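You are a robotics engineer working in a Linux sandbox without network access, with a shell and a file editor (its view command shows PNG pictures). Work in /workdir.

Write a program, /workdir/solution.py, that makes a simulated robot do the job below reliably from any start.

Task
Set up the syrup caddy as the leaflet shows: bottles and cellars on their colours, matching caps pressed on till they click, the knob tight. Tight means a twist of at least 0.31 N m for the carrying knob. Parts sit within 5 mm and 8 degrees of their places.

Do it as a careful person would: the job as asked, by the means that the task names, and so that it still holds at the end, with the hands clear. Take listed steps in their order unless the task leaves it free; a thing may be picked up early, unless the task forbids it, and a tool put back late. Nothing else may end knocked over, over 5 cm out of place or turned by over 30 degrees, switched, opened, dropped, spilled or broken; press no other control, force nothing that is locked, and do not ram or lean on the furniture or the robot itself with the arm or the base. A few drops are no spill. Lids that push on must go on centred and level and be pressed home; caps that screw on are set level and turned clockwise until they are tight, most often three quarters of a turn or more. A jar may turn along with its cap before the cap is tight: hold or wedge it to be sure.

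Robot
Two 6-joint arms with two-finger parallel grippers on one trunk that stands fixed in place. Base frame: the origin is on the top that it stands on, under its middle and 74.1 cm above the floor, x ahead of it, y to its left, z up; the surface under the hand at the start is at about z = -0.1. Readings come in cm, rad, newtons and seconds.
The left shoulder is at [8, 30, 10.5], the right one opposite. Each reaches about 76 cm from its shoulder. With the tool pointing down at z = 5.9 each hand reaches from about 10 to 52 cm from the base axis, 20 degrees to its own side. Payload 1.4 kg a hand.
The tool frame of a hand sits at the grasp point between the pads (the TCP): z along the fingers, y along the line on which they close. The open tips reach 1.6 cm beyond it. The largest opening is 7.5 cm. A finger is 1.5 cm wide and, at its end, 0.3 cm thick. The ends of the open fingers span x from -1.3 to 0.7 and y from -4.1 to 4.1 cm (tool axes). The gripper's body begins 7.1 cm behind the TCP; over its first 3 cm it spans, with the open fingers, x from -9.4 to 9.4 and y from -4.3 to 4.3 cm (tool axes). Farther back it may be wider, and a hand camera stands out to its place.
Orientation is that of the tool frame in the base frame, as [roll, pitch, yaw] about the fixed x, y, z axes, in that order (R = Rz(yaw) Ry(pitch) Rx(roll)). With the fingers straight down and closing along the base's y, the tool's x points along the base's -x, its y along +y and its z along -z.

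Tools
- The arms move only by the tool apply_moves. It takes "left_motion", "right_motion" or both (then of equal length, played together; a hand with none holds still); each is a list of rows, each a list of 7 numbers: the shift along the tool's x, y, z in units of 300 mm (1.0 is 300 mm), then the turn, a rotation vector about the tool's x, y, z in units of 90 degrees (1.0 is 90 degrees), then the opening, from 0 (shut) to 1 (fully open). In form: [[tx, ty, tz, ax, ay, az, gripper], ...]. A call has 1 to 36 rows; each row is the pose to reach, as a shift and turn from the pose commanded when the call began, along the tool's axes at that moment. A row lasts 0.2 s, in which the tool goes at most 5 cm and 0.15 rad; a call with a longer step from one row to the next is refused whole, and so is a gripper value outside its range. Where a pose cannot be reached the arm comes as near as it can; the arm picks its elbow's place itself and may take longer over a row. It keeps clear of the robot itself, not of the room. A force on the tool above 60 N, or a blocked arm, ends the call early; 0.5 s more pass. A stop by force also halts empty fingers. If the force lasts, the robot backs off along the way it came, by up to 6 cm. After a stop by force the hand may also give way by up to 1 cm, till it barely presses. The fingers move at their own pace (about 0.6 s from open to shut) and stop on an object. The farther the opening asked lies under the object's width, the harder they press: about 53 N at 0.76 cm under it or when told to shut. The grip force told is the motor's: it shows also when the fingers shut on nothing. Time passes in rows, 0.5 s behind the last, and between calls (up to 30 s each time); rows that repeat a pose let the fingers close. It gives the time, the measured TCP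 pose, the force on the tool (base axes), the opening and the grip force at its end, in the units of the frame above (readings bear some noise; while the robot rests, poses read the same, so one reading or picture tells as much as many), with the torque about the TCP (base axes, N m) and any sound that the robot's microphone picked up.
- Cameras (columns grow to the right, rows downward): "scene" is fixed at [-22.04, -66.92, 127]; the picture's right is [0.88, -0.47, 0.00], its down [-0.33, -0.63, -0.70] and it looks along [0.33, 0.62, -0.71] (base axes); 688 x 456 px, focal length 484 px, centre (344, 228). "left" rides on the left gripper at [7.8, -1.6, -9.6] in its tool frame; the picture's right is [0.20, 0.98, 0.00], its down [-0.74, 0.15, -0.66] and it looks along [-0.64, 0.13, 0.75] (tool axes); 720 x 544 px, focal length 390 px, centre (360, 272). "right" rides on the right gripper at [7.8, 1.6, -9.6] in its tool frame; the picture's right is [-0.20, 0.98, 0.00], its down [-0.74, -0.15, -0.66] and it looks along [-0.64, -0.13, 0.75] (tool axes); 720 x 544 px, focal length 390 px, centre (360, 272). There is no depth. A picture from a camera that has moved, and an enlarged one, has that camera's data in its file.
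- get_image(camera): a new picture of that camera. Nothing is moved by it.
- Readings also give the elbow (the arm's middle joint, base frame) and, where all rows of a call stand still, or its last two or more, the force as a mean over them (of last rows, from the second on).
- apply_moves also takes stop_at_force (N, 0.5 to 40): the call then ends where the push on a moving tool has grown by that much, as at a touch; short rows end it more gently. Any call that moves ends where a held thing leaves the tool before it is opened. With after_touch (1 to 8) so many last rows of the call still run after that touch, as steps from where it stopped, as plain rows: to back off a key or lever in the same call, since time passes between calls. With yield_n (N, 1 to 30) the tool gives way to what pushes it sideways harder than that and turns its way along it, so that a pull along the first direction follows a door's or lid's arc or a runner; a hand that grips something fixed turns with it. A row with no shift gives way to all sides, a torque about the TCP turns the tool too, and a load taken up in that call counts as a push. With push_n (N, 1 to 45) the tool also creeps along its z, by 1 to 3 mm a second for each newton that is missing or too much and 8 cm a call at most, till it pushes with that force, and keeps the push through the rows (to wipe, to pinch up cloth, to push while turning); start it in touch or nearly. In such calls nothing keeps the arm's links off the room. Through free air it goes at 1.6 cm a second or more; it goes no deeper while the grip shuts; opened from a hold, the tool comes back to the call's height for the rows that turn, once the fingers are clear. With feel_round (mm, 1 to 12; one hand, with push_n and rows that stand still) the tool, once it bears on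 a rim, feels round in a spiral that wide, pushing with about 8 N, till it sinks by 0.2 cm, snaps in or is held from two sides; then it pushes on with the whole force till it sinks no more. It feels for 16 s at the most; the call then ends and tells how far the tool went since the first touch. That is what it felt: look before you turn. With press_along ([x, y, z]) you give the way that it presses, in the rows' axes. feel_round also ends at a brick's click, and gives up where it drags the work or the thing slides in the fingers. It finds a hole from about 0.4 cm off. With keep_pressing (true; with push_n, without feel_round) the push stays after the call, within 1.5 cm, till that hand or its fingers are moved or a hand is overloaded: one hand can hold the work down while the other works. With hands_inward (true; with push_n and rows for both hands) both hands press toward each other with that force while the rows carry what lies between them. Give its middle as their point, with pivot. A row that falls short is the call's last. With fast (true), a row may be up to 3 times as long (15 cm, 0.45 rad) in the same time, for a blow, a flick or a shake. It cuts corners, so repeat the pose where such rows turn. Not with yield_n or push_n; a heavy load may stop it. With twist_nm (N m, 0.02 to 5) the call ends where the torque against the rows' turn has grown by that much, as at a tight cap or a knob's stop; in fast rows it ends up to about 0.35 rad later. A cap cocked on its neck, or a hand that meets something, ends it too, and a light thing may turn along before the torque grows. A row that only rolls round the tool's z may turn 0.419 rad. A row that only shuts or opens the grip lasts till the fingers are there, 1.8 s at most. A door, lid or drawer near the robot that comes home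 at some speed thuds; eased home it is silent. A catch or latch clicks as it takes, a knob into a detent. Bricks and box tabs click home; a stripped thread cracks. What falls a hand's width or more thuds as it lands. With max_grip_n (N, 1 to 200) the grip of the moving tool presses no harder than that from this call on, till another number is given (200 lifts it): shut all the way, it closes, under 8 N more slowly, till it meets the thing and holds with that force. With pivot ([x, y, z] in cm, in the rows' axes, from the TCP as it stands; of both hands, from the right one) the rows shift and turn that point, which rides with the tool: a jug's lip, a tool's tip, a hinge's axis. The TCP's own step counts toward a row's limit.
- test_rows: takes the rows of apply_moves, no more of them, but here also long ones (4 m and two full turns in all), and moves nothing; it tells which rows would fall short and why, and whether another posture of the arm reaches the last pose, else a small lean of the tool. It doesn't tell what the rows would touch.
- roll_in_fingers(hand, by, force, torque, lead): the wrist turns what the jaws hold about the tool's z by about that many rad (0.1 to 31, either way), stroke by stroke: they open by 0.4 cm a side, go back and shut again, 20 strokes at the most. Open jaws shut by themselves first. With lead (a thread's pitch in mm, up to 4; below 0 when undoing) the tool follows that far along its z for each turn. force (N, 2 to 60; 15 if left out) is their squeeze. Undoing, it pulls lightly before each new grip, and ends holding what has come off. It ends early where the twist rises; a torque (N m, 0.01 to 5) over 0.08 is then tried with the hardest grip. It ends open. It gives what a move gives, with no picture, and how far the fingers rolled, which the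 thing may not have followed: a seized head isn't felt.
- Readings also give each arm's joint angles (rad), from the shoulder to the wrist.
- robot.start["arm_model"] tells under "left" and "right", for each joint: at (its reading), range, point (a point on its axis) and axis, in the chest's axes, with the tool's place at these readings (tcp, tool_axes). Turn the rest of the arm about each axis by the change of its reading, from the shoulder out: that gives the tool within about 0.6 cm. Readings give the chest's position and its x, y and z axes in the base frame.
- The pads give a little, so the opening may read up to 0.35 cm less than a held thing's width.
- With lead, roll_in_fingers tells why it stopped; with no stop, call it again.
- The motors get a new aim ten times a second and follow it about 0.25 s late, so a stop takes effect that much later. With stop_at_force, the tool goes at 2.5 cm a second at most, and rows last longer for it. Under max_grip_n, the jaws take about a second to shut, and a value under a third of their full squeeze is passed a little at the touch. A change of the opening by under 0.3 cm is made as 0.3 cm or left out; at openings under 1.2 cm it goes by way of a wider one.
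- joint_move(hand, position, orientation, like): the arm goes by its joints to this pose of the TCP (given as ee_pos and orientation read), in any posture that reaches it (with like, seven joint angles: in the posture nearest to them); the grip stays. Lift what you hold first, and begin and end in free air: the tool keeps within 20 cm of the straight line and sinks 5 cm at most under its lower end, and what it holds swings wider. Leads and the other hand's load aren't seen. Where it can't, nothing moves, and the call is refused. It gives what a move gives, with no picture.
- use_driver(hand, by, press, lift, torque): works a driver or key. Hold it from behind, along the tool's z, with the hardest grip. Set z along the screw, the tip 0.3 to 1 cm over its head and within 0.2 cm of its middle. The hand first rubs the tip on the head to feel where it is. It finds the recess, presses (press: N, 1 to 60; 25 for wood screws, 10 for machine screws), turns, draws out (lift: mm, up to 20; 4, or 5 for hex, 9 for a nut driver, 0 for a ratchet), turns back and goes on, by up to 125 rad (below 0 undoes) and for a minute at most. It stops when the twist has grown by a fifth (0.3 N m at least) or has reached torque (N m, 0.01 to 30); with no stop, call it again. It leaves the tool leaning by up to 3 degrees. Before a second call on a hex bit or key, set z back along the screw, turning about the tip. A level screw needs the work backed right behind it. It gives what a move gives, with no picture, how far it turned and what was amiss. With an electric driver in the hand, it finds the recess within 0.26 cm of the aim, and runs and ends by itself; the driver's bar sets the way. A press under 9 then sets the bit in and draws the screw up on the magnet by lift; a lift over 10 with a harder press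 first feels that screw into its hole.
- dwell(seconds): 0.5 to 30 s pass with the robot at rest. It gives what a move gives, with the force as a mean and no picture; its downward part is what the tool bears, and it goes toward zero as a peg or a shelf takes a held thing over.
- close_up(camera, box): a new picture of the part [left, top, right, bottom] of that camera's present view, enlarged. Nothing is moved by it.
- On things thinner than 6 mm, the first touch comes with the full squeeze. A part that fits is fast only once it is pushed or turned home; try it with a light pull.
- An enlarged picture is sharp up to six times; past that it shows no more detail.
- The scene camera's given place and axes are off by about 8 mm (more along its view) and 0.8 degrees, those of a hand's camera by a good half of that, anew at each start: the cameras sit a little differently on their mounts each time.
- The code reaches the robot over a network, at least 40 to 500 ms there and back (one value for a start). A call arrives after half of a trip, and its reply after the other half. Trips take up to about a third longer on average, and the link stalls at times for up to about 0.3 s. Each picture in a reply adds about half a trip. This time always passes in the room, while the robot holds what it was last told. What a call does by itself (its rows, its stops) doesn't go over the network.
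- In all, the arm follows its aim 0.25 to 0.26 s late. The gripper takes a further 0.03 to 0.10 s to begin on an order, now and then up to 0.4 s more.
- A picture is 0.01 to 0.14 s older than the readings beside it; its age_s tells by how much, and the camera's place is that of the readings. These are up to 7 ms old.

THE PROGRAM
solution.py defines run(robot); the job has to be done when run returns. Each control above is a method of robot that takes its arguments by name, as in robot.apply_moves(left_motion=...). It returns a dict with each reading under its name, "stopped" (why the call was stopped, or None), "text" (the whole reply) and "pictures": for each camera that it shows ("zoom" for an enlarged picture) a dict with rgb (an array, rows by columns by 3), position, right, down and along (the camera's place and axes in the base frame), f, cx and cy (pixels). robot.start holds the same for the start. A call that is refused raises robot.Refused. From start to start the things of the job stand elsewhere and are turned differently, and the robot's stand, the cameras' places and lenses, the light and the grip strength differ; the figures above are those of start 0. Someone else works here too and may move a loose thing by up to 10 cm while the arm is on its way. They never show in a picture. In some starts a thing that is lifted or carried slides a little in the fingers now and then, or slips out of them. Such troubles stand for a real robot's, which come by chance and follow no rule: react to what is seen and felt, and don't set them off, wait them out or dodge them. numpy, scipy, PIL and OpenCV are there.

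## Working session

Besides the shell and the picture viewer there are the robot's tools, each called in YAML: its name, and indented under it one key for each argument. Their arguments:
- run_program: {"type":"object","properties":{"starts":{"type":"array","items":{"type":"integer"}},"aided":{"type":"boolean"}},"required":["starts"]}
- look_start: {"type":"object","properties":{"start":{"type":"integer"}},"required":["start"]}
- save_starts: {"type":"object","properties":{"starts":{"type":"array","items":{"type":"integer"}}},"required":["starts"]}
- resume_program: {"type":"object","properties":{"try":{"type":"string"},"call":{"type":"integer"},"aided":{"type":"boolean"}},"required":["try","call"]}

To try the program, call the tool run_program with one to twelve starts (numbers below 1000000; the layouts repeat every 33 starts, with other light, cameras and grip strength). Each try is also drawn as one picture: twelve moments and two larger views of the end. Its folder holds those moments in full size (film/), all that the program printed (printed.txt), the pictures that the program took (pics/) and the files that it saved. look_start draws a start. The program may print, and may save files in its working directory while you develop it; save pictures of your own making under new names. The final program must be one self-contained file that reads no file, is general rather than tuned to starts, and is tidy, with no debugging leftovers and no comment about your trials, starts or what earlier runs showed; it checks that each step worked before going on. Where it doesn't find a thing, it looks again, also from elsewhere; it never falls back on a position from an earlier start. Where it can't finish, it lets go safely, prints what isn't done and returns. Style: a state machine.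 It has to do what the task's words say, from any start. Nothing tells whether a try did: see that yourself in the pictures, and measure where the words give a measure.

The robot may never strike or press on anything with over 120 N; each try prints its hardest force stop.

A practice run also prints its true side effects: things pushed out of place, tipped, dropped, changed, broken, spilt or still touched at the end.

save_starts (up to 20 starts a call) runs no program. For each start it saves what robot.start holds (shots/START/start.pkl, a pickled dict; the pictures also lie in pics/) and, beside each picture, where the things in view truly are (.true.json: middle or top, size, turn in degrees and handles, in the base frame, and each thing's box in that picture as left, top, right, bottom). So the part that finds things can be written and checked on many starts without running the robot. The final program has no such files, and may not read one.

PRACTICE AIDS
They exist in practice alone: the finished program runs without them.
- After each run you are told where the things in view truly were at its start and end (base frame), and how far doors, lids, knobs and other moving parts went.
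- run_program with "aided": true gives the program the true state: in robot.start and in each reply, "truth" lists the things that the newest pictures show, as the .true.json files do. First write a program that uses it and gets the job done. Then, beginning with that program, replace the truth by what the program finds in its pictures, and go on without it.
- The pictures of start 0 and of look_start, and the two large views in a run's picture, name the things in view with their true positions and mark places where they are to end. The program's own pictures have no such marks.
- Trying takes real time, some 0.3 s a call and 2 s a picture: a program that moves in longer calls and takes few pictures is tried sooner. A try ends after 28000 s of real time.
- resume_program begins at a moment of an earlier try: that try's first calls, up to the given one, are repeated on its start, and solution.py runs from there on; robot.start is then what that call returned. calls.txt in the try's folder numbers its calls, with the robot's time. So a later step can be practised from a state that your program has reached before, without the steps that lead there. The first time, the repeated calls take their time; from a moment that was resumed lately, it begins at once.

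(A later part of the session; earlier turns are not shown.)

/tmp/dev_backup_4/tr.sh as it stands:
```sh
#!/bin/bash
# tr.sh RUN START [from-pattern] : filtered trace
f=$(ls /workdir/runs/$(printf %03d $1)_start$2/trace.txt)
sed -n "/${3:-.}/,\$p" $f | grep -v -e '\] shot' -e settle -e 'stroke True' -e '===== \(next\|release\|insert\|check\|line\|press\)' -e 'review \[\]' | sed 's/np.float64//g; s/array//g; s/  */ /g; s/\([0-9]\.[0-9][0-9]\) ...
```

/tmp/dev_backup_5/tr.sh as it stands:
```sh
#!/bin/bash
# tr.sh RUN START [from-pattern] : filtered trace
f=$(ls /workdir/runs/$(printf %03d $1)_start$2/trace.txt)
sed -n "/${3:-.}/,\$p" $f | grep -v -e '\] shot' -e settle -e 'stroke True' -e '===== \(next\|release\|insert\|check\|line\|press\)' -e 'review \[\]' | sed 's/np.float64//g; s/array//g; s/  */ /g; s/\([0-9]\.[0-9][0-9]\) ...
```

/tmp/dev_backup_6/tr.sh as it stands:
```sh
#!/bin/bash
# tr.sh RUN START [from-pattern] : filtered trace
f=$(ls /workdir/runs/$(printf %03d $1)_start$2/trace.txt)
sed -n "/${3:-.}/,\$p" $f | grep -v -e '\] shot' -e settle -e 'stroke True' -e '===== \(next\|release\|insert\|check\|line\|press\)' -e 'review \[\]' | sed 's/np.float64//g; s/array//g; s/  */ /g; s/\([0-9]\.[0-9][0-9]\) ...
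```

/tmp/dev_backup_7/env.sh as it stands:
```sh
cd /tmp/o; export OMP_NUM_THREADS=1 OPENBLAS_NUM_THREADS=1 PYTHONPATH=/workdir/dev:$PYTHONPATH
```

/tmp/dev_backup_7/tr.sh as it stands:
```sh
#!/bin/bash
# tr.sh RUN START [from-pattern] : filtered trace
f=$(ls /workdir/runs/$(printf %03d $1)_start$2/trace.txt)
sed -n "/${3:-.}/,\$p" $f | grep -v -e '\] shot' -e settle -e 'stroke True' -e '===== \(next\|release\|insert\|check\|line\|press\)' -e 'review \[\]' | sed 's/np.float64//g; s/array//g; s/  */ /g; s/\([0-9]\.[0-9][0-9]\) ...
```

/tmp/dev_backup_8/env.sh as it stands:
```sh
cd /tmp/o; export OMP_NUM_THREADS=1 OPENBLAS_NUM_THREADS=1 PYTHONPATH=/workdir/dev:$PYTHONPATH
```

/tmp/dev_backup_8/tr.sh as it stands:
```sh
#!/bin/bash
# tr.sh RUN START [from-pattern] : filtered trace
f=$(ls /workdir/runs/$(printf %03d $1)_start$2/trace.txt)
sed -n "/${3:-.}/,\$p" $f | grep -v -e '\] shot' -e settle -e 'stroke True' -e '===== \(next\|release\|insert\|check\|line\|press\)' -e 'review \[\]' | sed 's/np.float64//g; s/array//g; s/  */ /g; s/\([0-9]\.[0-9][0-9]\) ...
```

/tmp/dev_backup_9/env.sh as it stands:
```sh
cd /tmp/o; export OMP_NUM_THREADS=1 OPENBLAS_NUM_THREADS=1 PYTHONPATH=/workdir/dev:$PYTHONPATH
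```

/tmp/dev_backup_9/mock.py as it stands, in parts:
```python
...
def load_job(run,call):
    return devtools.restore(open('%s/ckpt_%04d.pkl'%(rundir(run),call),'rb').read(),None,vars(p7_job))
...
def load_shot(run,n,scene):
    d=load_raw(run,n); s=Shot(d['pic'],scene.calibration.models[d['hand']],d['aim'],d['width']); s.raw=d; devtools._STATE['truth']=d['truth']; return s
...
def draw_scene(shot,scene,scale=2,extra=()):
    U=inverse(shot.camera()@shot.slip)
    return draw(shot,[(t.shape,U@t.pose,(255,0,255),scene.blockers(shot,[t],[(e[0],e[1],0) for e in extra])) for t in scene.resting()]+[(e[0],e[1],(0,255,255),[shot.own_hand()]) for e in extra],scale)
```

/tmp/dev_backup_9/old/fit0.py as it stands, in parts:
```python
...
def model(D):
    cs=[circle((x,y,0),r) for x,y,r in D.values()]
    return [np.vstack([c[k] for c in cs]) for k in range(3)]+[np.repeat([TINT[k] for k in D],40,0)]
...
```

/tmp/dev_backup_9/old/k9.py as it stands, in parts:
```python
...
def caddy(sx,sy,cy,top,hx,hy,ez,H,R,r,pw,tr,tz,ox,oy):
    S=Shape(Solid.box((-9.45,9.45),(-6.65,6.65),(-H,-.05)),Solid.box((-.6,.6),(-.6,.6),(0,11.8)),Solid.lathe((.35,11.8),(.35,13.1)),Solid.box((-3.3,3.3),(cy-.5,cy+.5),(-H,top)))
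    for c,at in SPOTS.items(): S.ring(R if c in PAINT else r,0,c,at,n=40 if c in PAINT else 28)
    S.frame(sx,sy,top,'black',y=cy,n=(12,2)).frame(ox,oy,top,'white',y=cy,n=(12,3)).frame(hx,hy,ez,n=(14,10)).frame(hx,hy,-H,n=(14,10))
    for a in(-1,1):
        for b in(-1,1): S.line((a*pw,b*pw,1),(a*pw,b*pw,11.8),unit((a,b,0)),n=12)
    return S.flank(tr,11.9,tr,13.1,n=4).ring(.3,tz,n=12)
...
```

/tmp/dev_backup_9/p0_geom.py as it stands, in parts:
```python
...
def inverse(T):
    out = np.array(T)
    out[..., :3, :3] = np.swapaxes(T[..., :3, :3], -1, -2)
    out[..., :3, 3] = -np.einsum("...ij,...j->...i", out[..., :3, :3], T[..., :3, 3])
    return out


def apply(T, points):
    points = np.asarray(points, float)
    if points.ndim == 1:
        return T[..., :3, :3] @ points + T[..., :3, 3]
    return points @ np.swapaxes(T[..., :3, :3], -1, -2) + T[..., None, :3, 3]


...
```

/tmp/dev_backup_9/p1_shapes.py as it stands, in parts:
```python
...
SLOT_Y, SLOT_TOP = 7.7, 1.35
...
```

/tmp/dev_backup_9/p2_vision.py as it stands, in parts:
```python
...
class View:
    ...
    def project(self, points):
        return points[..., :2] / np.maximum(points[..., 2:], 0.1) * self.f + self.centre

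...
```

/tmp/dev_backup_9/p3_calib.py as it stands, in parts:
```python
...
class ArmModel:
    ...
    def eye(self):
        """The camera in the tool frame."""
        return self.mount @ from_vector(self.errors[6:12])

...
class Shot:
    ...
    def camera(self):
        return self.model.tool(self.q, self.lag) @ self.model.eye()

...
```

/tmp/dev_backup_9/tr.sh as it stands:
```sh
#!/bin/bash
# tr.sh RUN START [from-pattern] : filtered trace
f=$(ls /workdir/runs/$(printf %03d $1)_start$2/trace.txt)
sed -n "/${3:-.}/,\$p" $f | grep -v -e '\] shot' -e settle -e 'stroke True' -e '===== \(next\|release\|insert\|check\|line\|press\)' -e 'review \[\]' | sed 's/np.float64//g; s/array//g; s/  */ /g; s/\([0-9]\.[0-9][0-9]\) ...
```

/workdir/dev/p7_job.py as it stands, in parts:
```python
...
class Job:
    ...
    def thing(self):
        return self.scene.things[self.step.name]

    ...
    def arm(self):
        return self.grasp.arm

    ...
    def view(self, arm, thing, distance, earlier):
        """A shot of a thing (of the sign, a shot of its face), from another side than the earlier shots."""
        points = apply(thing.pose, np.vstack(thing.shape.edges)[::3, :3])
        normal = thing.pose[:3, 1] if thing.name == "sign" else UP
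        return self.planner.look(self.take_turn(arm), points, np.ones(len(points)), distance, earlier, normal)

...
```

```bash
for s in 198 200 206 211; do echo == $s; W=190 /workdir/dev/tr.sh 50 $s "pick sign" | grep -e grasp -e corner -e peck -e stood -e down -e TROUBLE -e "check" -e "in hand" | cut -c1-170 | awk '/peck/{n++; if(n>3 && n<8) next} /corner/{n=0} {print}'; done
```

```text
== 198
[629|1128|133] grasp right rank 0 score -0.52 tilt 8 take -0.10 set -0.38 slide 0.0 False
[639|1152|135] in hand (40, 0.97, ([ 0.01, 0.03, 0.04, -0.03, -0.01, -0.3 ])) (38, 0.97, ([-0.04, 0.01, 0.11, -0.06, 0.19, -0.29])) [22.9 7.6 3.1 26. 0. ]
[642|1156|137] in hand (40, 1.0, ([-0.01, -0. , 0.02, -0.02, 0.13, 0.03])) (40, 1.0, ([-0.04, -0.01, 0.06, -0.03, 0.25, 0.07])) [22.3 7.9 3.5 27. 0. ]
[642|1156|138] corner 1 1.73 -2.21
[646|1164|138] peck 0 [0. 0.] [-0.01 -0.1 0.3 ] [ 0.03 0.06 -0.02] [0.6 1.2 4.2]
[650|1170|138] peck 1 [-0.05 0.04] [0.03 0.07 0.4 ] [-0.03 -0.07 -0.05] [0. 1.7 5.4]
[654|1176|138] peck 2 [ 0.01 -0.09] [-0.19 -0.23 -0.01] [ 0.05 -0.04 -0.04] [0.8 2. 4.2]
[674|1207|138] peck 7 [-0.08 -0.15] [-0.06 -0.22 0.17] [-0.01 -0.06 -0.04] [-0.6 0.7 3.5]
[674|1207|138] TROUBLE insert the sign does not go in [22.4 7.9 2.5 27. 7. ]
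[677|1211|139] in hand (38, 1.0, ([-0.02, -0. , 0.02, -0.03, 0.17, -0.05])) (38, 1.0, ([-0.04, -0.01, 0.06, -0.06, 0.27, -0.05])) [22.6 7.9 3.8 26. 0. ]
[680|1215|140] in hand (38, 1.0, ([-0.01, -0. , 0.02, 0. , 0.07, 0.09])) (38, 1.0, ([-0.03, -0.01, 0.05, -0.01, 0.14, 0.1 ])) [22.4 7.9 3.6 26. 0. ]
[680|1215|141] corner 1 1.76 -2.13
[684|1223|141] peck 0 [0. 0.] [ 0.1 -0.01 0.6 ] [ 0.08 0.05 -0.11] [0.7 1. 5. ]
[688|1229|141] peck 1 [-0.05 0.04] [-0.02 0.03 0.31] [-0.01 0.12 -0.09] [0.5 1.8 5. ]
[691|1234|141] peck 2 [ 0.01 -0.09] [ 0.02 -0.1 0.15] [ 0.03 -0.1 -0.1 ] [-0.3 -0.4 2.3]
[711|1264|141] peck 7 [-0.08 -0.15] [-0.05 -0.18 0.48] [-0.1 -0.09 -0.12] [0.4 1.5 4.3]
[715|1270|141] peck 8 [0.17 0.06] [ 0.29 -0.06 0.28] [ 0.27 0.07 -0.13] [0. 2. 5.6]
[719|1277|141] peck 9 [-0.18 0.07] [-0.26 0.07 0.31] [-0.22 0.06 -0.12] [0.1 1.7 3.7]
[723|1283|141] peck 10 [ 0.09 -0.18] [ 0.11 -0.28 0.15] [ 0.18 -0.22 -0.58] [0.4 1.1 0.9]
[724|1286|141] stood [ 0.23 -0.27 -0.52] [-0.6 -1. -0.5]
[725|1287|141] down 0.00 [ 0.1 -0.03 0.32] [ 0.9 1.6 -0.2]
[728|1289|142] check (81, 0.95, 0) [-0.01 -0.24 -0.02] 0.54 [22.5 7.6 1.1 26. 0. ] [25.95 0.78 -0.1 26. 0. ]
[730|1294|143] check (49, 1.0, 7) [-0.04 -0.03 -0.02] 0.23 [22.5 7.6 1.1 26. 0. ] [25.95 0.78 -0.1 26. 0. ]
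== 200
[606|1256|129] grasp right rank 0 score -1.43 tilt 32 take -0.23 set -0.80 slide 0.0 False
[617|1287|132] in hand (37, 0.78, ([-0.05, -0.05, 0.01, 0.35, 0.19, -0.45])) (39, 0.87, ([-0.05, -0.07, 0.02, 0.49, 0.21, 0.09])) [ 31. 16.2 3.1 -172. 0. ]
[620|1293|133] in hand (37, 0.76, ([-0.01, -0.07, 0.01, 0.13, 0.04, 1.31])) (39, 0.82, ([-0.03, -0.02, 0.06, -0.21, -0.39, 0.06])) [ 31.4 16. 2.7 -173. 0. ]
[620|1293|134] corner -1 -5.17 0.51
[624|1303|134] peck 0 [0. 0.] [-0.08 0.15 0.55] [-0.06 0.04 0.02] [0.5 1.6 3.9]
[628|1311|134] peck 1 [-0.05 0.04] [-0.09 -0.04 0.03] [-0.25 0.19 0.05] [0.3 2.1 3. ]
[632|1318|134] peck 2 [ 0.01 -0.09] [-0.18 -0.1 0.28] [-0.02 0.08 0.03] [0.1 0.9 3.2]
[652|1355|135] peck 7 [-0.08 -0.15] [-0.19 -0.19 0.02] [-0.2 -0.15 0.03] [-0.3 1.1 3.3]
[652|1355|135] TROUBLE insert the sign does not go in [ 31. 15.8 1.9 -171. 7. ]
[655|1359|135] in hand (37, 0.76, ([ 0.02, 0. , -0.02, 0.14, 0.47, 0.1 ])) (37, 0.73, ([-0.02, -0. , 0.01, 0.12, 0.77, 0.1 ])) [ 30.9 16.2 3.3 -171. 1. ]
[658|1365|136] in hand (37, 0.84, ([-0.01, 0.06, 0.01, -0.18, 0.13, -1.34])) (37, 0.78, ([-0.02, -0.01, 0.01, -0.06, 0.16, 0.06])) [ 31.2 16.1 2.8 -171. 1. ]
[658|1365|137] corner -1 -5.05 0.41
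[662|1375|137] peck 0 [0. 0.] [-0. 0.18 0.88] [-0.14 0.03 0.06] [0.2 1.9 3.5]
[666|1382|137] peck 1 [-0.05 0.04] [-0.16 0.07 0.06] [-0.13 0.05 0.04] [0.2 0.7 3.5]
[670|1390|137] peck 2 [ 0.01 -0.09] [-0.2 -0.13 0.14] [-0.07 0.19 0.08] [-0.6 1.4 3. ]
[690|1428|137] peck 7 [-0.08 -0.15] [-0.03 -0.23 0.22] [-0.05 -0.1 -0.48] [-0.6 1.5 -0.2]
[691|1431|137] stood [ 0.15 -0.04 -0.11] [-0.5 -1.5 -0.3]
[692|1432|137] down 0.00 [0.31 0.06 0.56] [0. 1.1 1.1]
[695|1435|139] check (75, 0.52, 0) [0. 0. 0.] 0.00 [ 31.4 16.1 0.5 -172. 3. ] [32.41 8.31 -0.7 8. 0. ]
[697|1442|140] check (54, 0.94, 8) [ 0.09 -0.02 0.04] 3.11 [ 31.4 16.1 0.5 -172. 3. ] [32.41 8.31 -0.7 8. 0. ]
== 206
[687|1379|240] grasp right rank 0 score -1.36 tilt 32 take -0.24 set -0.73 slide 0.0 False
[698|1406|243] in hand (37, 0.73, ([ 0.04, -0.03, -0.02, 0.22, 0.54, -0.28])) (38, 0.74, ([-0.02, -0.03, 0.03, 0.09, 1.03, -0.61])) [ 35.2 15.7 3.1 -159. 1. ]
[701|1411|244] in hand (37, 0.7, ([ 0. , -0.05, 0.01, 0.1 , 0.13, 1.01])) (37, 0.73, ([ 0.01, -0.03, 0.04, -0.21, -0.54, 0.17])) [ 35.4 16. 3.4 -159. 1. ]
[701|1411|245] corner -1 -5.75 0.36
[704|1418|245] peck 0 [0. 0.] [-0.01 -0.03 0.26] [0.03 0.09 0.04] [0.8 0.1 2.4]
[707|1423|245] peck 1 [-0.05 0.04] [-0.07 0.05 0.49] [ 0.01 0.02 -0.05] [-2.2 -2.9 1.7]
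[711|1430|245] peck 2 [ 0.01 -0.09] [-0. -0.1 0.04] [-0.05 -0.09 -0.48] [0.5 1.5 1.2]
[712|1433|245] stood [-0.09 -0.01 -0. ] [-1.1 -2.5 -2. ]
[713|1434|245] down 0.00 [-0.02 0.18 1.38] [0.4 2. 5. ]
[713|1434|245] TROUBLE insert the sign jams on its way in [ 35.5 16. 2.3 -158. 1. ]
[716|1438|245] in hand (37, 0.73, ([-0.01, 0. , -0. , 0.07, 0.14, 0.01])) (37, 0.73, ([-0.02, -0. , 0. , 0.05, 0.22, 0.04])) [ 35.6 15.7 2.3 -158. 1. ]
[719|1442|247] in hand (38, 0.74, ([ 0.01, 0.05, 0. , -0.07, 0.14, -0.98])) (39, 0.85, ([ 0. , -0.03, 0.04, -0.33, -0.45, 0.11])) [ 35.3 16. 3.7 -158. 1. ]
[719|1442|248] corner -1 -6.03 0.44
[723|1451|248] peck 0 [0. 0.] [ 0.01 -0.08 0.28] [-0.13 0.09 -0.01] [0.4 1.1 1.9]
[727|1457|248] peck 1 [-0.05 0.04] [ 0.13 -0. 0.48] [ 0.01 0.06 -0.05] [-0.5 1.2 3.9]
[731|1464|248] peck 2 [ 0.01 -0.09] [-0.11 -0.18 0.23] [-0.08 -0.05 -0.03] [-1.1 2.1 4.3]
[743|1485|248] stood [ 0.07 -0.21 -0.53] [-3.3 -1.6 -1.2]
[744|1486|248] down 0.00 [-0.02 -0.07 0.25] [1.1 3.1 1.4]
[747|1489|249] check (81, 0.85, 0) [ 0.01 -0.11 -0. ] 0.31 [ 35.5 15.8 0.9 -159. 0. ] [38.17 8.65 -0.3 20. 0. ]
[749|1494|251] check (81, 0.97, 8) [-0.07 -0.06 0.01] 0.20 [ 35.5 15.8 0.9 -159. 0. ] [38.17 8.65 -0.3 20. 0. ]
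== 211
[617|1151|142] grasp right rank 0 score -0.40 tilt 12 take -0.12 set -0.24 slide 0.0 False
[627|1173|143] in hand (38, 0.61, ([-0.07, -0.06, -0.01, 0.24, 0.44, -0.71])) (39, 0.69, ([ 0.01, -0.1 , 0.31, -0.58, 5.5 , 0.55])) [ 39.5 -3.7 2.6 -102. 1. ]
[630|1178|144] in hand (40, 0.62, ([ 0.03, -0.06, 0.06, 0.21, -0.28, 1.37])) (44, 0.61, ([ 0.03, -0.07, 0.57, -0.83, 9.84, 1.55])) [ 39.8 -3.1 3.2 -101. 6. ]
[630|1178|146] corner 1 1.59 1.47
[634|1187|146] peck 0 [0. 0.] [-0.02 0.01 0.23] [-0.07 0.18 -0.53] [2.6 1.4 3.8]
[635|1190|146] stood [ 0.25 0.55 -0.06] [0.7 0.8 3.5]
[636|1191|146] down 0.00 [0.23 0.55 1.31] [ 0.4 -0.1 6.9]
[636|1191|146] TROUBLE insert the sign jams on its way in [ 39.7 -2.9 1.8 -100. 7. ]
[639|1195|146] in hand (40, 0.65, ([ 0.01, 0.02, -0.01, 0.25, 0.01, -0.56])) (42, 0.71, ([ 0.01, -0.04, 0.24, -0.07, 7.05, 1.12])) [ 39.4 -3.3 2.5 -100. 5. ]
[641|1198|147] in hand (39, 0.67, ([-0. , -0.03, 0.01, 0.09, 0. , 0.66])) (41, 0.61, ([ 0. , -0.01, 0.13, -0.23, 7.55, 0.93])) [ 39.5 -3.3 3. -101. 5. ]
[641|1198|148] corner 1 1.54 1.43
[645|1207|148] peck 0 [0. 0.] [0.04 0.1 0.5 ] [-0.05 0.07 -0.56] [1.2 1.2 3.4]
[646|1210|148] stood [ 0.28 0.51 -0.56] [1.7 1.5 0.9]
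[647|1211|148] down 0.00 [0.31 0.53 0.76] [0.3 1.3 4.9]
[647|1211|148] TROUBLE insert the sign jams on its way in [ 39.7 -2.8 1.3 -101. 6. ]
[659|1261|169] in hand (39, 0.62, ([-0.09, 0.06, -0.01, -0.32, 0.21, -1.3 ])) (41, 0.66, ([-0.03, -0.03, 0.09, -0.01, 4.12, 1. ])) [ 39.5 -3.5 2.7 -101. 5. ]
[662|1266|170] in hand (39, 0.64, ([-0.09, 0.03, -0.04, 0.1 , 0.34, -0.65])) (42, 0.74, ([ 0.02, -0.07, 0.36, -0.32, 5.6 , 1.56])) [ 39.4 -3.3 2.8 -102. 5. ]
[662|1266|171] corner -1 1.47 1.56
[666|1274|171] peck 0 [0. 0.] [-0. 0.11 0.5 ] [-0.03 0.05 -0.45] [1.2 0.6 0.4]
[667|1278|171] stood [ 0. -0.18 -0.56] [-0.7 -0.3 0.3]
[668|1279|171] down 0.00 [-0.03 0.03 0.39] [-0.1 0. 0.8]
[671|1281|172] check (70, 0.32, 0) [0. 0. 0.] 0.00 [ 39.6 -3.8 0.4 -102. 15. ] [ 32.12 -2.03 -0.8 -102. 0. ]
[673|1286|174] check (81, 0.11, 8) [0. 0. 0.] 0.00 [ 39.6 -3.8 0.4 -102. 15. ] [ 32.12 -2.03 -0.8 -102. 0. ]
[675|1294|175] check (58, 0.12, 8) [0. 0. 0.] 0.00 [ 39.6 -3.8 0.4 -102. 15. ] [ 32.12 -2.03 -0.8 -102. 0. ]
[677|1297|176] check (68, 0.17, 8) [0. 0. 0.] 0.00 [ 39.6 -3.8 0.4 -102. 15. ] [ 32.12 -2.03 -0.8 -102. 0. ]
[679|1302|178] check (38, 0.15, 6) [0. 0. 0.] 0.00 [ 39.6 -3.8 0.4 -102. 15. ] [ 32.12 -2.03 -0.8 -102. 0. ]
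[679|1302|178] TROUBLE check the sign is not on its seat [ 39.6 -3.8 0.4 -102. 15. ]
[681|1305|191] grasp right rank 1 score -1.60 tilt 8 take -0.22 set -0.84 slide 0.0 False
[688|1331|192] in hand (41, 0.8, ([-0.05, 0.13, 0.02, 0.23, 0.46, -0.14])) (41, 0.68, ([-0.09, 0.11, 0.19, 0.29, -2.39, -0.6 ])) [ 39.4 -3.7 2.8 -102. 1. ]
[691|1335|193] in hand (41, 0.68, ([-0.02, 0.01, 0.02, -0.16, 0.09, -0.41])) (41, 0.71, ([-0.05, 0.01, 0.09, -0.23, 0.25, -0.57])) [ 39.4 -3.5 2.7 -102. 0. ]
[691|1335|195] corner 1 1.62 -3.64
[695|1344|195] peck 0 [0. 0.] [-0.02 0.12 0.44] [-0.02 0.04 0.02] [0.9 0. 3.2]
[699|1350|195] peck 1 [-0.05 0.04] [-0.18 0.18 0.32] [0.01 0.1 0.02] [0.5 0.1 4.9]
[703|1356|195] peck 2 [ 0.01 -0.09] [-0.09 -0.15 0.04] [-0.08 -0.1 0.03] [1.1 1.4 4.1]
[723|1389|195] peck 7 [-0.08 -0.15] [-0.03 -0.16 0.39] [-0.06 -0.08 0. ] [0.1 0.7 4.8]
[727|1395|195] peck 8 [0.17 0.06] [0. 0.11 0.09] [ 0.1 0.2 -0.49] [ 1.5 1.3 -0.4]
[728|1398|195] stood [ 0.11 0.1 -0.53] [-3.5 -1.7 -2.1]
[729|1399|195] down 0.00 [-0.05 0.08 0.55] [1.2 0.3 2.3]
[732|1402|196] check (54, 0.79, 0) [ 0. -0.25 -0.01] 1.58 [ 39.4 -3.6 0.4 -102. 4. ] [ 32.12 -2.03 -0.8 -102. 0. ]
[734|1407|198] check (80, 0.77, 8) [0.12 0.05 0.06] 3.43 [ 39.4 -3.6 0.4 -102. 4. ] [ 32.12 -2.03 -0.8 -102. 0. ]
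```

```bash
. /workdir/dev/env.sh; for s in 198 200 206 211; do sed -n '/pick sign/,$p' /workdir/runs/050_start$s/trace.txt | grep -e "] shot" -e follow -e "=====" -e renewed -e SLID -e review| sed 's/np.float64//g; s/array//g; s/  */ /g' | head -18 | cut -c1-190; echo; done; cat /workdir/dev/p2_vision.py
```

```text
[629|1128|132] ===== pick sign
[632|1138|133] shot 104 right
[632|1138|134] review [] 0 0
[634|1140|134] shot 105 right
[634|1140|134] review [] 0 0
[637|1145|134] ===== line_up sign
[639|1152|135] shot 106 right
[639|1152|136] follow (530, 0.8, ([ 0.03, -0.05, -0.04, 0.09, -0.13, 0.01])) (531, 0.8, ([ 0.04, -0.06, -0.04, 0.09, -0.15, 0.01]))
[639|1152|136] review [] 406 0.84
[642|1156|136] shot 107 right
[642|1156|137] follow (563, 0.82, ([ 0.04, -0.04, -0.03, -0.04, -0.09, -0.05])) (563, 0.83, ([ 0.04, -0.04, -0.03, -0.04, -0.1 , -0.05]))
[642|1156|138] review [] 450 0.85
[642|1156|138] ===== insert sign
[674|1207|138] ===== recover sign
[675|1209|138] ===== survey sign
[675|1209|138] ===== line_up sign
[677|1211|138] shot 108 right
[677|1211|139] follow (589, 0.87, ([ 0.05, -0.09, -0.03, -0.03, -0.02, -0.14])) (592, 0.89, ([ 0.05, -0.1 , -0.03, -0.05, -0.02, -0.16]))

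[606|1256|129] ===== pick sign
[609|1269|129] shot 104 right
[609|1269|130] review [('black cellar', 38, 0.53)] 38 0.53
[611|1271|130] shot 105 right
[611|1271|130] review [] 36 0.62
[615|1280|130] ===== line_up sign
[617|1287|132] shot 106 right
[617|1287|132] follow (463, 0.73, ([-0.01, -0.03, -0.01, 0.16, 0. , -0.02])) (462, 0.71, ([-0.02, -0.03, -0.02, 0.19, 0.01, -0.03]))
[617|1287|133] review [('green cap', 39, 0.33)] 381 0.76
[620|1293|133] shot 107 right
[620|1293|134] follow (446, 0.78, ([ 0.05, -0.05, 0.05, 0.07, -0.04, -0.13])) (447, 0.77, ([ 0.05, -0.05, 0.05, 0.06, -0.05, -0.14]))
[620|1293|134] review [('green cap', 31, 0.35), ('knob', 47, 0.6)] 339 0.75
[620|1293|134] ===== insert sign
[652|1355|135] ===== recover sign
[653|1357|135] ===== survey sign
[653|1357|135] ===== line_up sign
[655|1359|135] shot 108 right
[655|1359|135] follow (463, 0.82, ([-0.01, -0.05, -0.02, -0.03, -0.06, -0.08])) (462, 0.82, ([-0.01, -0.05, -0.02, -0.04, -0.06, -0.11]))

[687|1379|239] ===== pick sign
[690|1392|240] shot 121 right
[690|1392|241] review [] 76 0.72
[692|1394|241] shot 122 right
[692|1394|241] review [] 0 0
[696|1401|241] ===== line_up sign
[698|1406|242] shot 123 right
[698|1406|243] follow (418, 0.61, ([-0.07, 0.04, -0.02, -0.35, 0.09, 0.02])) (417, 0.59, ([-0.09, 0.03, -0.02, -0.46, 0.15, -0.01]))
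[698|1406|243] review [] 297 0.78
[701|1411|244] shot 124 right
[701|1411|244] follow (429, 0.72, ([ 0.14, -0.1 , 0.04, 0.06, 0.08, -0.07])) (427, 0.73, ([ 0.18, -0.13, 0.04, -0.02, -0.02, -0.09]))
[701|1411|245] review [('green cap', 27, 0.19)] 297 0.73
[701|1411|245] ===== insert sign
[713|1434|245] ===== recover sign
[714|1436|245] ===== survey sign
[714|1436|245] ===== line_up sign
[716|1438|245] shot 125 right
[716|1438|246] follow (368, 0.71, ([ 0.11, -0.08, 0.02, 0.01, 0.03, 0.01])) (371, 0.71, ([ 0.12, -0.09, 0.02, -0.01, 0.01, 0. ]))

[617|1151|142] ===== pick sign
[620|1162|142] shot 103 right
[620|1162|142] review [('white cellar', 36, 0.59)] 71 0.71
[622|1164|142] shot 104 right
[622|1164|143] review [] 0 0
[625|1169|143] ===== line_up sign
[627|1173|143] shot 105 right
[627|1173|144] follow (445, 0.39, ([-0.06, -0.04, 0.05, -0.04, -0.09, 0.17])) (437, 0.45, ([-0.12, -0.04, 0.06, 0.23, -0.35, 0.06]))
[627|1173|144] review [('blue bottle', 41, 0.51)] 327 0.73
[630|1178|144] shot 106 right
[630|1178|145] follow (471, 0.6, ([ 0.06, 0.03, 0.04, -0.25, 0.02, -0.11])) (470, 0.62, ([ 0.08, 0.03, 0.05, -0.3 , -0.02, -0.11]))
[630|1178|145] review [] 367 0.80
[630|1178|145] ===== insert sign
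[636|1191|146] ===== recover sign
[637|1193|146] ===== survey sign
[637|1193|146] ===== line_up sign
[639|1195|146] shot 107 right
[639|1195|146] follow (415, 0.66, ([-0.05, -0.05, 0.04, -0. , -0. , 0.03])) (413, 0.67, ([-0.05, -0.06, 0.04, -0.06, 0.03, 0.01]))

from p1_shapes import *  # DEV


# ------------------------------------------------------------------ vision

def camera_pose(picture):
    T = shift(*picture["position"])
    u, _, vt = np.linalg.svd(np.array([picture[axis] for axis in ("right", "down", "along")]).T)
    T[:3, :3] = u @ vt
    return T


class Fit:
    """A shape's pose in a camera's frame, and how well the picture bears it out."""

    def __init__(self, pose, seen=0, quality=0.0, rows=None, paint=()):
        self.pose, self.seen, self.quality = pose, seen, quality
        self.rows = rows    # its evidence: six weighted equations for a small change of the pose
        self.paint = paint  # whether each point of its painted faces that shows has the right colour


class View:
    """A picture, and the fitting of shapes to its edges. Poses here are in the camera's frame."""

    def __init__(self, picture):
        self.rgb = picture["rgb"]
        self.f, self.centre = picture["f"], np.array([picture["cx"], picture["cy"]]) - 0.5
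        self.size = np.array(self.rgb.shape[1::-1])

    @functools.lru_cache(maxsize=18)
    def layer(self, blur):
        return cv2.GaussianBlur(self.rgb.astype(np.float32), (0, 0), blur)

    def project(self, points):
        return points[..., :2] / np.maximum(points[..., 2:], 0.1) * self.f + self.centre

    def free(self, blocker):
        """A mask of the picture that is 1 where the blocker does not hide the view."""
        u, v = np.meshgrid(*[np.arange(3.5, size, 8) for size in self.size])
        rays = np.c_[(np.c_[u.ravel(), v.ravel()] - self.centre) / self.f, np.ones(u.size)]
        mask = self.visible(40 * rays, [blocker]).reshape(u.shape).astype(np.float32)
        return cv2.resize(cv2.erode(mask, np.ones((3, 3))), tuple(self.size))

    def inside(self, uv, border=3):
        return ((uv > border) & (uv < self.size - 1 - border)).all(-1)

    def sample(self, uv, blur=0.8):
        flat = uv.reshape(-1, uv.shape[-2], 2).astype(np.float32)
        colours = cv2.remap(self.layer(blur), flat, None, cv2.INTER_LINEAR, borderMode=cv2.BORDER_REPLICATE)
        return colours.reshape(uv.shape[:-1] + (3,))

    def visible(self, points, blockers, own=None):
        """Which of these points show; own is the (shape, pose) that they lie on."""
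        clear = self.inside(self.project(points)) & (points[:, 2] > 2)
        for shape, pose, grow in list(blockers) + ([(*own, -0.06)] if own else []):
            if clear.any():
                local = inverse(pose)
                clear[clear] = ~shape.hides(local[:3, 3], apply(local, points[clear]), grow)
        return clear

    def outline(self, shape, pose, blockers):
        rows = shape.outline(inverse(pose)[:3, 3])
        return rows[self.visible(apply(pose, rows[:, :3]), blockers, (shape, pose))]

    def trace(self, rows, pose):
        """The edge points in the picture, with their directions along and across."""
        uv = self.project(apply(pose, rows[:, :3]))
        along = unit(self.project(apply(pose, rows[:, :3] + 0.01 * rows[:, 3:6])) - uv)
        across = along[..., ::-1] * (-1, 1)
        outward = self.project(apply(pose, rows[:, :3] + 0.01 * rows[:, 6:9])) - uv
        return uv, along, across * np.where((across * outward).sum(-1) < 0, -1, 1)[..., None]

    @staticmethod
    def contrast(inner, outer, tint):
        step = inner - outer
        return np.where(tint.any(-1), (step * tint).sum(-1), np.sqrt((step * step).sum(-1)))

    def search(self, shape, pose, blockers, offsets, step):
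        """The poses among pose @ offsets (about step cm apart) whose edges agree best with the picture."""
        rows = self.outline(shape, pose, blockers)
        if len(rows) < 8:
            return [pose]
        rows = rows[np.linspace(0, len(rows) - 1, min(len(rows), 90)).astype(int)]
        pixels = step * self.f / np.linalg.norm(apply(pose, shape.middle))
        blur = 0.8 * 2 ** int(np.clip(np.round(np.log2(pixels / 2.0)), 0, 3))
        poses = pose @ offsets
        _, along, across = self.trace(rows, pose)
        uv = self.project(apply(poses, rows[:, :3]))
        inner, outer, ahead, behind = (self.sample(uv + d * blur, blur) for d in (-across, across, along, -along))
        normal, tangent = self.contrast(inner, outer, rows[:, 9:]), np.linalg.norm(ahead - behind, axis=-1)
        floor = 2.0 + 0.03 * (inner + outer).sum(-1) / 3
        score = (np.maximum(normal - 0.7 * tangent, 0) / (np.abs(normal) + floor) * self.inside(uv)).mean(1)
        best = []
        for _ in range(3):
            k = score.argmax()
            best.append(poses[k])
            score[np.abs(uv - uv[k]).max((1, 2)) < 2.2 * pixels] = -1
        return best

    def find_edges(self, rows, pose, reach):
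        """The strongest edge within reach pixels of each point."""
        uv, along, across = self.trace(rows, pose)
        steps = np.arange(-reach - 1, reach + 1.1, 0.5)
        line = uv[:, None] + steps[:, None] * across[:, None]
        before, middle, after = (self.sample(line + k * along[:, None]) for k in (-1.2, 0, 1.2))
        colour = (before + middle + after) / 3
        strength = self.contrast(colour[:, :-2], colour[:, 2:], rows[:, None, 9:])
        steps = steps[1:-1]
        peak = (strength[:, 1:-1] >= strength[:, :-2]) & (strength[:, 1:-1] >= strength[:, 2:])
        k = (np.sqrt(np.maximum(strength[:, 1:-1], 0)) * peak * np.exp(-0.5 * (steps[1:-1] / reach) ** 2)).argmax(1) + 1
        i = np.arange(len(k))
        a, b, c = strength[i, k - 1], strength[i, k], strength[i, k + 1]
        offset = steps[k] + 0.5 * np.clip(0.5 * (a - c) / np.minimum(a - 2 * b + c, -1e-6), -1, 1)
        sideways = np.linalg.norm(after[i, k + 1] - before[i, k + 1], axis=1) / 2.4
        clean = peak[i, k - 1] & (b > 2.5 + 0.02 * colour[i, k + 1].mean(1)) & (b > 1.7 * sideways)
        return uv + offset[:, None] * across, across, clean

    def fit(self, shape, pose, blockers, covariance, expected=None, reach=4.0):
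        """Refine a pose on the edges; the covariance tells how far it may lie from the expected one."""
        expected = pose if expected is None else expected
        scale = self.f / np.linalg.norm(apply(pose, shape.middle))
        noise = 0.45 + 0.008 * scale
        prior = np.zeros((7, 7))
        prior[:6, :6], prior[6, 6] = np.linalg.inv(covariance), (0.5 * noise) ** -2
        swell = 0.0
        for stage, window in enumerate((reach * noise * 1.6, 4.0 * noise, 3.0 * noise)):
            if stage < 2:
                rows = self.outline(shape, pose, blockers)
            if len(rows) < 8:
                return Fit(pose)
            edge, across, clean = self.find_edges(rows, pose, window)
            for _ in range(3):
                points = apply(pose, rows[:, :3])
                miss = ((self.project(points) - edge) * across).sum(1) + swell
                pull = np.c_[across, -(across * points[:, :2]).sum(1) / points[:, 2]] * self.f / points[:, 2:]
                pull = pull @ pose[:3, :3]
                slope = np.c_[pull, np.cross(rows[:, :3], pull), np.ones(len(rows))]
                weight = clean / (1 + (miss / (0.25 * window)) ** 2) / noise ** 2
                state = np.r_[to_vector(inverse(expected) @ pose), swell]
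                change = -np.linalg.solve(slope.T @ (weight[:, None] * slope) + prior,
                                          slope.T @ (weight * miss) + prior @ state)
                pose, swell = pose @ from_vector(change[:6]), swell + change[6]
        miss += slope @ change
        matched = clean & (np.abs(miss) < 1.3 * noise)
        system = np.c_[slope[:, 6], slope[:, :6], miss] * np.sqrt(weight)[:, None]
        system = np.vstack([system, np.r_[1, np.zeros(6), swell] * np.sqrt(prior[6, 6])])
        paint = self.painted(shape, pose, blockers)
        quality = matched.mean() / shape.crisp * (min(1.0, 2 * paint.mean()) if len(paint) >= 5 else 1.0)
        return Fit(pose, len(rows), quality, np.linalg.qr(system, mode="r")[1:7, 1:], paint)

    def locate(self, shape, pose, blockers, covariance, offsets, step):
        """Search round a pose, then refine the best candidates."""
        fits = [self.fit(shape, start, blockers, covariance, pose)
                for start in self.search(shape, pose, blockers, offsets, step)]
        most = max(fit.seen for fit in fits)
        return max(fits, key=lambda fit: fit.quality * min(1.0, fit.seen / (0.8 * most + 1)))

    def painted(self, shape, pose, blockers):
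        rows = shape.faces[(unit(inverse(pose)[:3, 3] - shape.faces[:, :3]) * shape.faces[:, 3:6]).sum(1) > 0.33]
        rows = rows[self.visible(apply(pose, rows[:, :3]), blockers, (shape, pose))]
        if not len(rows):
            return np.zeros(0, bool)
        return has_paint(self.sample(self.project(apply(pose, rows[:, :3]))[None]), *rows[:, 6:].T)[0]


def has_paint(rgb, middle, tolerance, least):
    hue, saturation, value = np.moveaxis(cv2.cvtColor(rgb / 255, cv2.COLOR_RGB2HSV), -1, 0)
    return (np.abs(wrap(hue - middle, 360)) < tolerance) & (saturation > least) & (value > 0.1)


def grid(step, x=0.0, y=0.0, z=0.0, pitch=0.0, yaw=0.0, lever=5.0, about=(0, 0, 0)):
    """Pose offsets up to these bounds, about step cm apart for points at the lever's distance."""
    axes = [np.arange(-np.floor(bound / size + 0.5), np.floor(bound / size + 0.5) + 1) * size
            for bound, size in zip((x, y, z, 0, pitch, yaw), [step] * 3 + [step / lever] * 3)]
    offsets = from_vector(np.stack(np.meshgrid(*axes), -1).reshape(-1, 6))
    return shift(*about) @ offsets @ inverse(shift(*about))
```

```bash
. /workdir/dev/env.sh; cat > sg.py <<'E'
from mock import *
builtins.trace=lambda *a:None
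ims=[]
for run,call,n in (('50:198',642,107),('50:200',620,107),('50:206',701,124),('50:211',630,106)):
    job,_=load_job(run,call); S=job.scene; arm=job.arm
    shot=load_shot(run,n,S); shot.slip=S.calibration.shots[-1].slip
    im=draw_scene(shot,S,3,[(job.thing.shape,inverse(arm.model.eye())@arm.load_pose)])
    u=shot.view.project(apply(inverse(shot.camera())@S.caddy.pose,(0,SLOT_Y,SLOT_TOP+1.5)))*3
    x,y=int(np.clip(u[0]-350,0,2160-700)),int(np.clip(u[1]-330,0,1632-700))
    ims.append(im[y:y+700,x:x+700])
cv2.imwrite('v1.png',np.vstack([np.hstack(ims[:2]),np.hstack(ims[2:])]))
E
python sg.py; cat /workdir/dev/p3_calib.py
```

```text
from p2_vision import *  # DEV


# ------------------------------------------------------------- calibration

class ArmModel:
    """Where an arm's tool and camera truly are for given motor readings; z = 0 is the table top."""

    # Joint offsets, camera mount, stand, sag per N m and play: what to expect, and how surely.
    USUAL = np.r_[np.zeros(14), 0.6, np.r_[0, -0.8, 0, 0.05, 0.11, 0.22, 1.1, -0.08, 0, 0, 0, -0.04, -0.03] * DEG]
    DOUBT = np.r_[np.r_[0.5, 0.5, 0.8, 3.0, 1.5, 3.0] * DEG, [0.6] * 3, [0.45 * DEG] * 3,
                  0.15, 0.15, 0.6, [0.45 * DEG] * 3, np.r_[0.03, 0.05, 0.12, 0.35, [0.03] * 6] * DEG]

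    def __init__(self, start, hand):
        self.chain = Chain(start, hand)
        self.mount = inverse(read_pose(start, hand)) @ camera_pose(start["pictures"][hand])
        self.home = self.chain.solve(read_pose(start, hand))
        self.errors = self.USUAL.copy()

    def load(self, q):
        """The torques (N m) that the arm's own weight puts on its joints."""
        frames = self.chain.frames(q)
        at = [frame[..., :3, 3] for frame in frames]
        centres = [(at[k] + at[k + 1]) / 2 for k in range(3)] + [at[3], apply(frames[4], (-3.6, 0, -9))]
        torque = np.zeros(np.shape(q))
        for k, axis in enumerate((1, 1, 1, 0)):
            for mass, centre in zip((1.5, 1.0, 0.47, 0.4, 0.6)[k:], centres[k:]):
                torque[..., k + 1] += (np.cross(centre - at[k], -0.0981 * mass * UP) * frames[k][..., :3, axis]).sum(-1)
        return torque

    def bend(self, q, lag, errors):
        """How far the joints truly are from their readings."""
        sag = np.zeros(errors.shape[:-1] + (6,))
        sag[..., 1:5] = errors[..., 18:22]
        return errors[..., :6] + sag * self.load(q) + errors[..., 22:28] * np.tanh(lag / 0.002)

    def base(self, errors):
        """Carries the bent arm's frames into the table's; the tool's place reads about true where it starts."""
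        read, bent = (self.chain.forward(self.home + off)[..., :3, 3] for off in (0, self.bend(self.home, 0.0, errors)))
        return shift(*read) @ from_vector(errors[..., 12:18]) @ shift(*-bent.T)

    def frames(self, q, lag=0.0):
        base = self.base(self.errors)
        return [base @ frame for frame in self.chain.frames(q + self.bend(q, lag, self.errors))]

    def tool(self, q, lag=0.0):
        return self.frames(q, lag)[-1]

    def eye(self):
        """The camera in the tool frame."""
        return self.mount @ from_vector(self.errors[6:12])

    def joints_for(self, T):
        """The readings at which the tool is truly at T."""
        true = self.chain.solve(inverse(self.base(self.errors)) @ T)
        return true - self.bend(true - self.errors[:6], 0.0, self.errors)

    def room(self, q):
        """How far both the readings and the true joints are from their limits."""
        true = self.chain.solve(shift(z=-self.errors[14]) @ self.tool(q))
        return np.minimum(self.chain.room(q), self.chain.room(true))

    def cameras(self, q, lag):
        """The camera's poses at these readings, and how they move with each of the errors."""
        errors = self.errors + np.vstack([np.zeros(28), 1e-5 * np.eye(28)])
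        q, lag = q[:, None], lag[:, None]
        poses = (self.base(errors) @ self.chain.forward(q + self.bend(q, lag, errors))
                 @ self.mount @ from_vector(errors[:, 6:12]))
        return poses[:, 0], small_vector(inverse(poses[:, :1]) @ poses[:, 1:]).swapaxes(1, 2) / 1e-5


class Landmark:
    """The place of a thing for as long as it rests."""

    def __init__(self, pose, covariance):
        self.pose, self.expected, self.covariance = pose, pose, covariance


class Shot:
    """A hand camera's picture, with the arm's readings and the landmarks found in it."""

    def __init__(self, picture, model, aim, opening):
        self.view, self.model, self.opening = View(picture), model, round(opening, 1)
        self.q = model.chain.solve(camera_pose(picture) @ inverse(model.mount))
        self.lag = aim - self.q
        self.sightings = {}
        self.slip = np.eye(4)   # how the camera stood off the calibration in this one picture

    def camera(self):
        return self.model.tool(self.q, self.lag) @ self.model.eye()

    def own_hand(self):
        return hand_shape(self.opening), inverse(self.model.eye()), 0.2

    def correction(self):
        """Takes true poses near this view to those that the calibration will report there."""
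        return self.camera() @ inverse(self.camera() @ self.slip)


class Calibration:
    """Adjusts both arms' errors and the landmarks to all that the hand cameras have seen."""

    VIEW_NOISE = spread(0.04, 0.08)
    SHAPE_NOISE = spread(0.015, 0.1)

    def __init__(self, start):
        self.models = {hand: ArmModel(start, hand) for hand in HANDS}
        self.shots = []
        self.adjust(robust=False)

    def soften(self, fit):
        """A fit's evidence, less the part that flaws of the shape could account for."""
        slope = fit.rows[:, :6]
        return np.linalg.solve(np.linalg.cholesky(np.eye(6) + slope @ self.SHAPE_NOISE @ slope.T), fit.rows)

    def add(self, shot, fits):
        """fits maps landmarks to their fits in the shot."""
        if fits and not shot.sightings:
            self.shots.append(shot)
        shot.sightings.update({mark: [inverse(fit.pose), self.soften(fit), 1.0] for mark, fit in fits.items()})
        for k in range(3 if fits else 0):
            self.adjust(robust=k > 1)

    def doubt(self, shot, mark):
        """The covariance of a landmark's pose as this shot should show it."""
        cameras, motions = shot.model.cameras(shot.q[None], shot.lag[None])
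        by_camera = -adjoint(inverse(mark.pose) @ cameras[0])
        slope = np.zeros((6, len(self.covariance)))
        slope[:, self.columns[shot.model]] = by_camera @ motions[0]
        rest = by_camera @ self.VIEW_NOISE @ by_camera.T
        if mark in self.columns:
            slope[:, self.columns[mark]] = np.eye(6)
        else:
            rest = rest + mark.covariance
        return slope @ self.covariance @ slope.T + rest

    def surprise(self, fit, pose, covariance):
        """How unlikely (chi squared) a fit is for a thing that was expected at the pose."""
        rows = self.soften(fit)
        off = rows[:, :6] @ to_vector(inverse(fit.pose) @ pose) + rows[:, 6]
        return off @ np.linalg.solve(np.eye(6) + rows[:, :6] @ covariance @ rows[:, :6].T, off)

    def adjust(self, robust):
        marks = list(dict.fromkeys(mark for shot in self.shots for mark in shot.sightings))
        self.columns = {model: np.arange(28) + 28 * k for k, model in enumerate(self.models.values())}
        self.columns.update({mark: np.arange(6) + 56 + 6 * k for k, mark in enumerate(marks)})
        size = 56 + 6 * len(marks)
        normal, gradient, slips = np.zeros((size, size)), np.zeros(size), []
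        for mark in marks:
            cols, sureness = self.columns[mark], np.linalg.inv(mark.covariance)
            normal[np.ix_(cols, cols)] = sureness
            gradient[cols] = sureness @ to_vector(inverse(mark.expected) @ mark.pose)
        for model in self.models.values():
            own, shots = self.columns[model], [shot for shot in self.shots if shot.model is model]
            normal[own, own] = model.DOUBT ** -2
            gradient[own] = (model.errors - model.USUAL) / model.DOUBT ** 2
            if not shots:
                continue
            cameras, motions = model.cameras(np.array([s.q for s in shots]), np.array([s.lag for s in shots]))
            for shot, camera, motion in zip(shots, cameras, motions):
                by_camera, by_marks, miss = self.linearise(camera, shot.sightings, robust)
                system = np.c_[by_camera @ motion, by_marks, miss]
                weighted = np.linalg.solve(np.eye(len(miss)) + by_camera @ self.VIEW_NOISE @ by_camera.T, system)
                cols = np.concatenate([own] + [self.columns[mark] for mark in shot.sightings])
                normal[np.ix_(cols, cols)] += system[:, :-1].T @ weighted[:, :-1]
                gradient[cols] += system[:, :-1].T @ weighted[:, -1]
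                slips.append((shot, cols, -self.VIEW_NOISE @ by_camera.T @ weighted))
        self.covariance = np.linalg.inv(normal)
        change = -self.covariance @ gradient
        for model in self.models.values():
            model.errors = model.errors + change[self.columns[model]]
        for mark in marks:
            mark.pose = mark.pose @ from_vector(change[self.columns[mark]])
        for shot, cols, slip in slips:
            shot.slip = from_vector(slip @ np.r_[change[cols], 1])

    def linearise(self, camera, sightings, robust):
        count = 6 * len(sightings)
        by_camera, by_marks, miss = np.zeros((count, 6)), np.zeros((count, count)), np.zeros(count)
        unturn = inverse(camera)
        for k, (mark, sighting) in enumerate(sightings.items()):
            unfit, rows, _ = sighting
            pose = unturn @ mark.pose
            off = rows[:, :6] @ small_vector(unfit @ pose) + rows[:, 6]
            slope = -rows[:, :6] @ adjoint(inverse(pose))
            if robust:
                misfit = off @ np.linalg.solve(np.eye(6) + slope @ self.VIEW_NOISE @ slope.T, off)
                sighting[2] = (1 + misfit / 15) ** -0.5
            part = slice(6 * k, 6 * k + 6)
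            by_camera[part], by_marks[part, part], miss[part] = (sighting[2] * x for x in (slope, rows[:, :6], off))
        return by_camera, by_marks, miss
```

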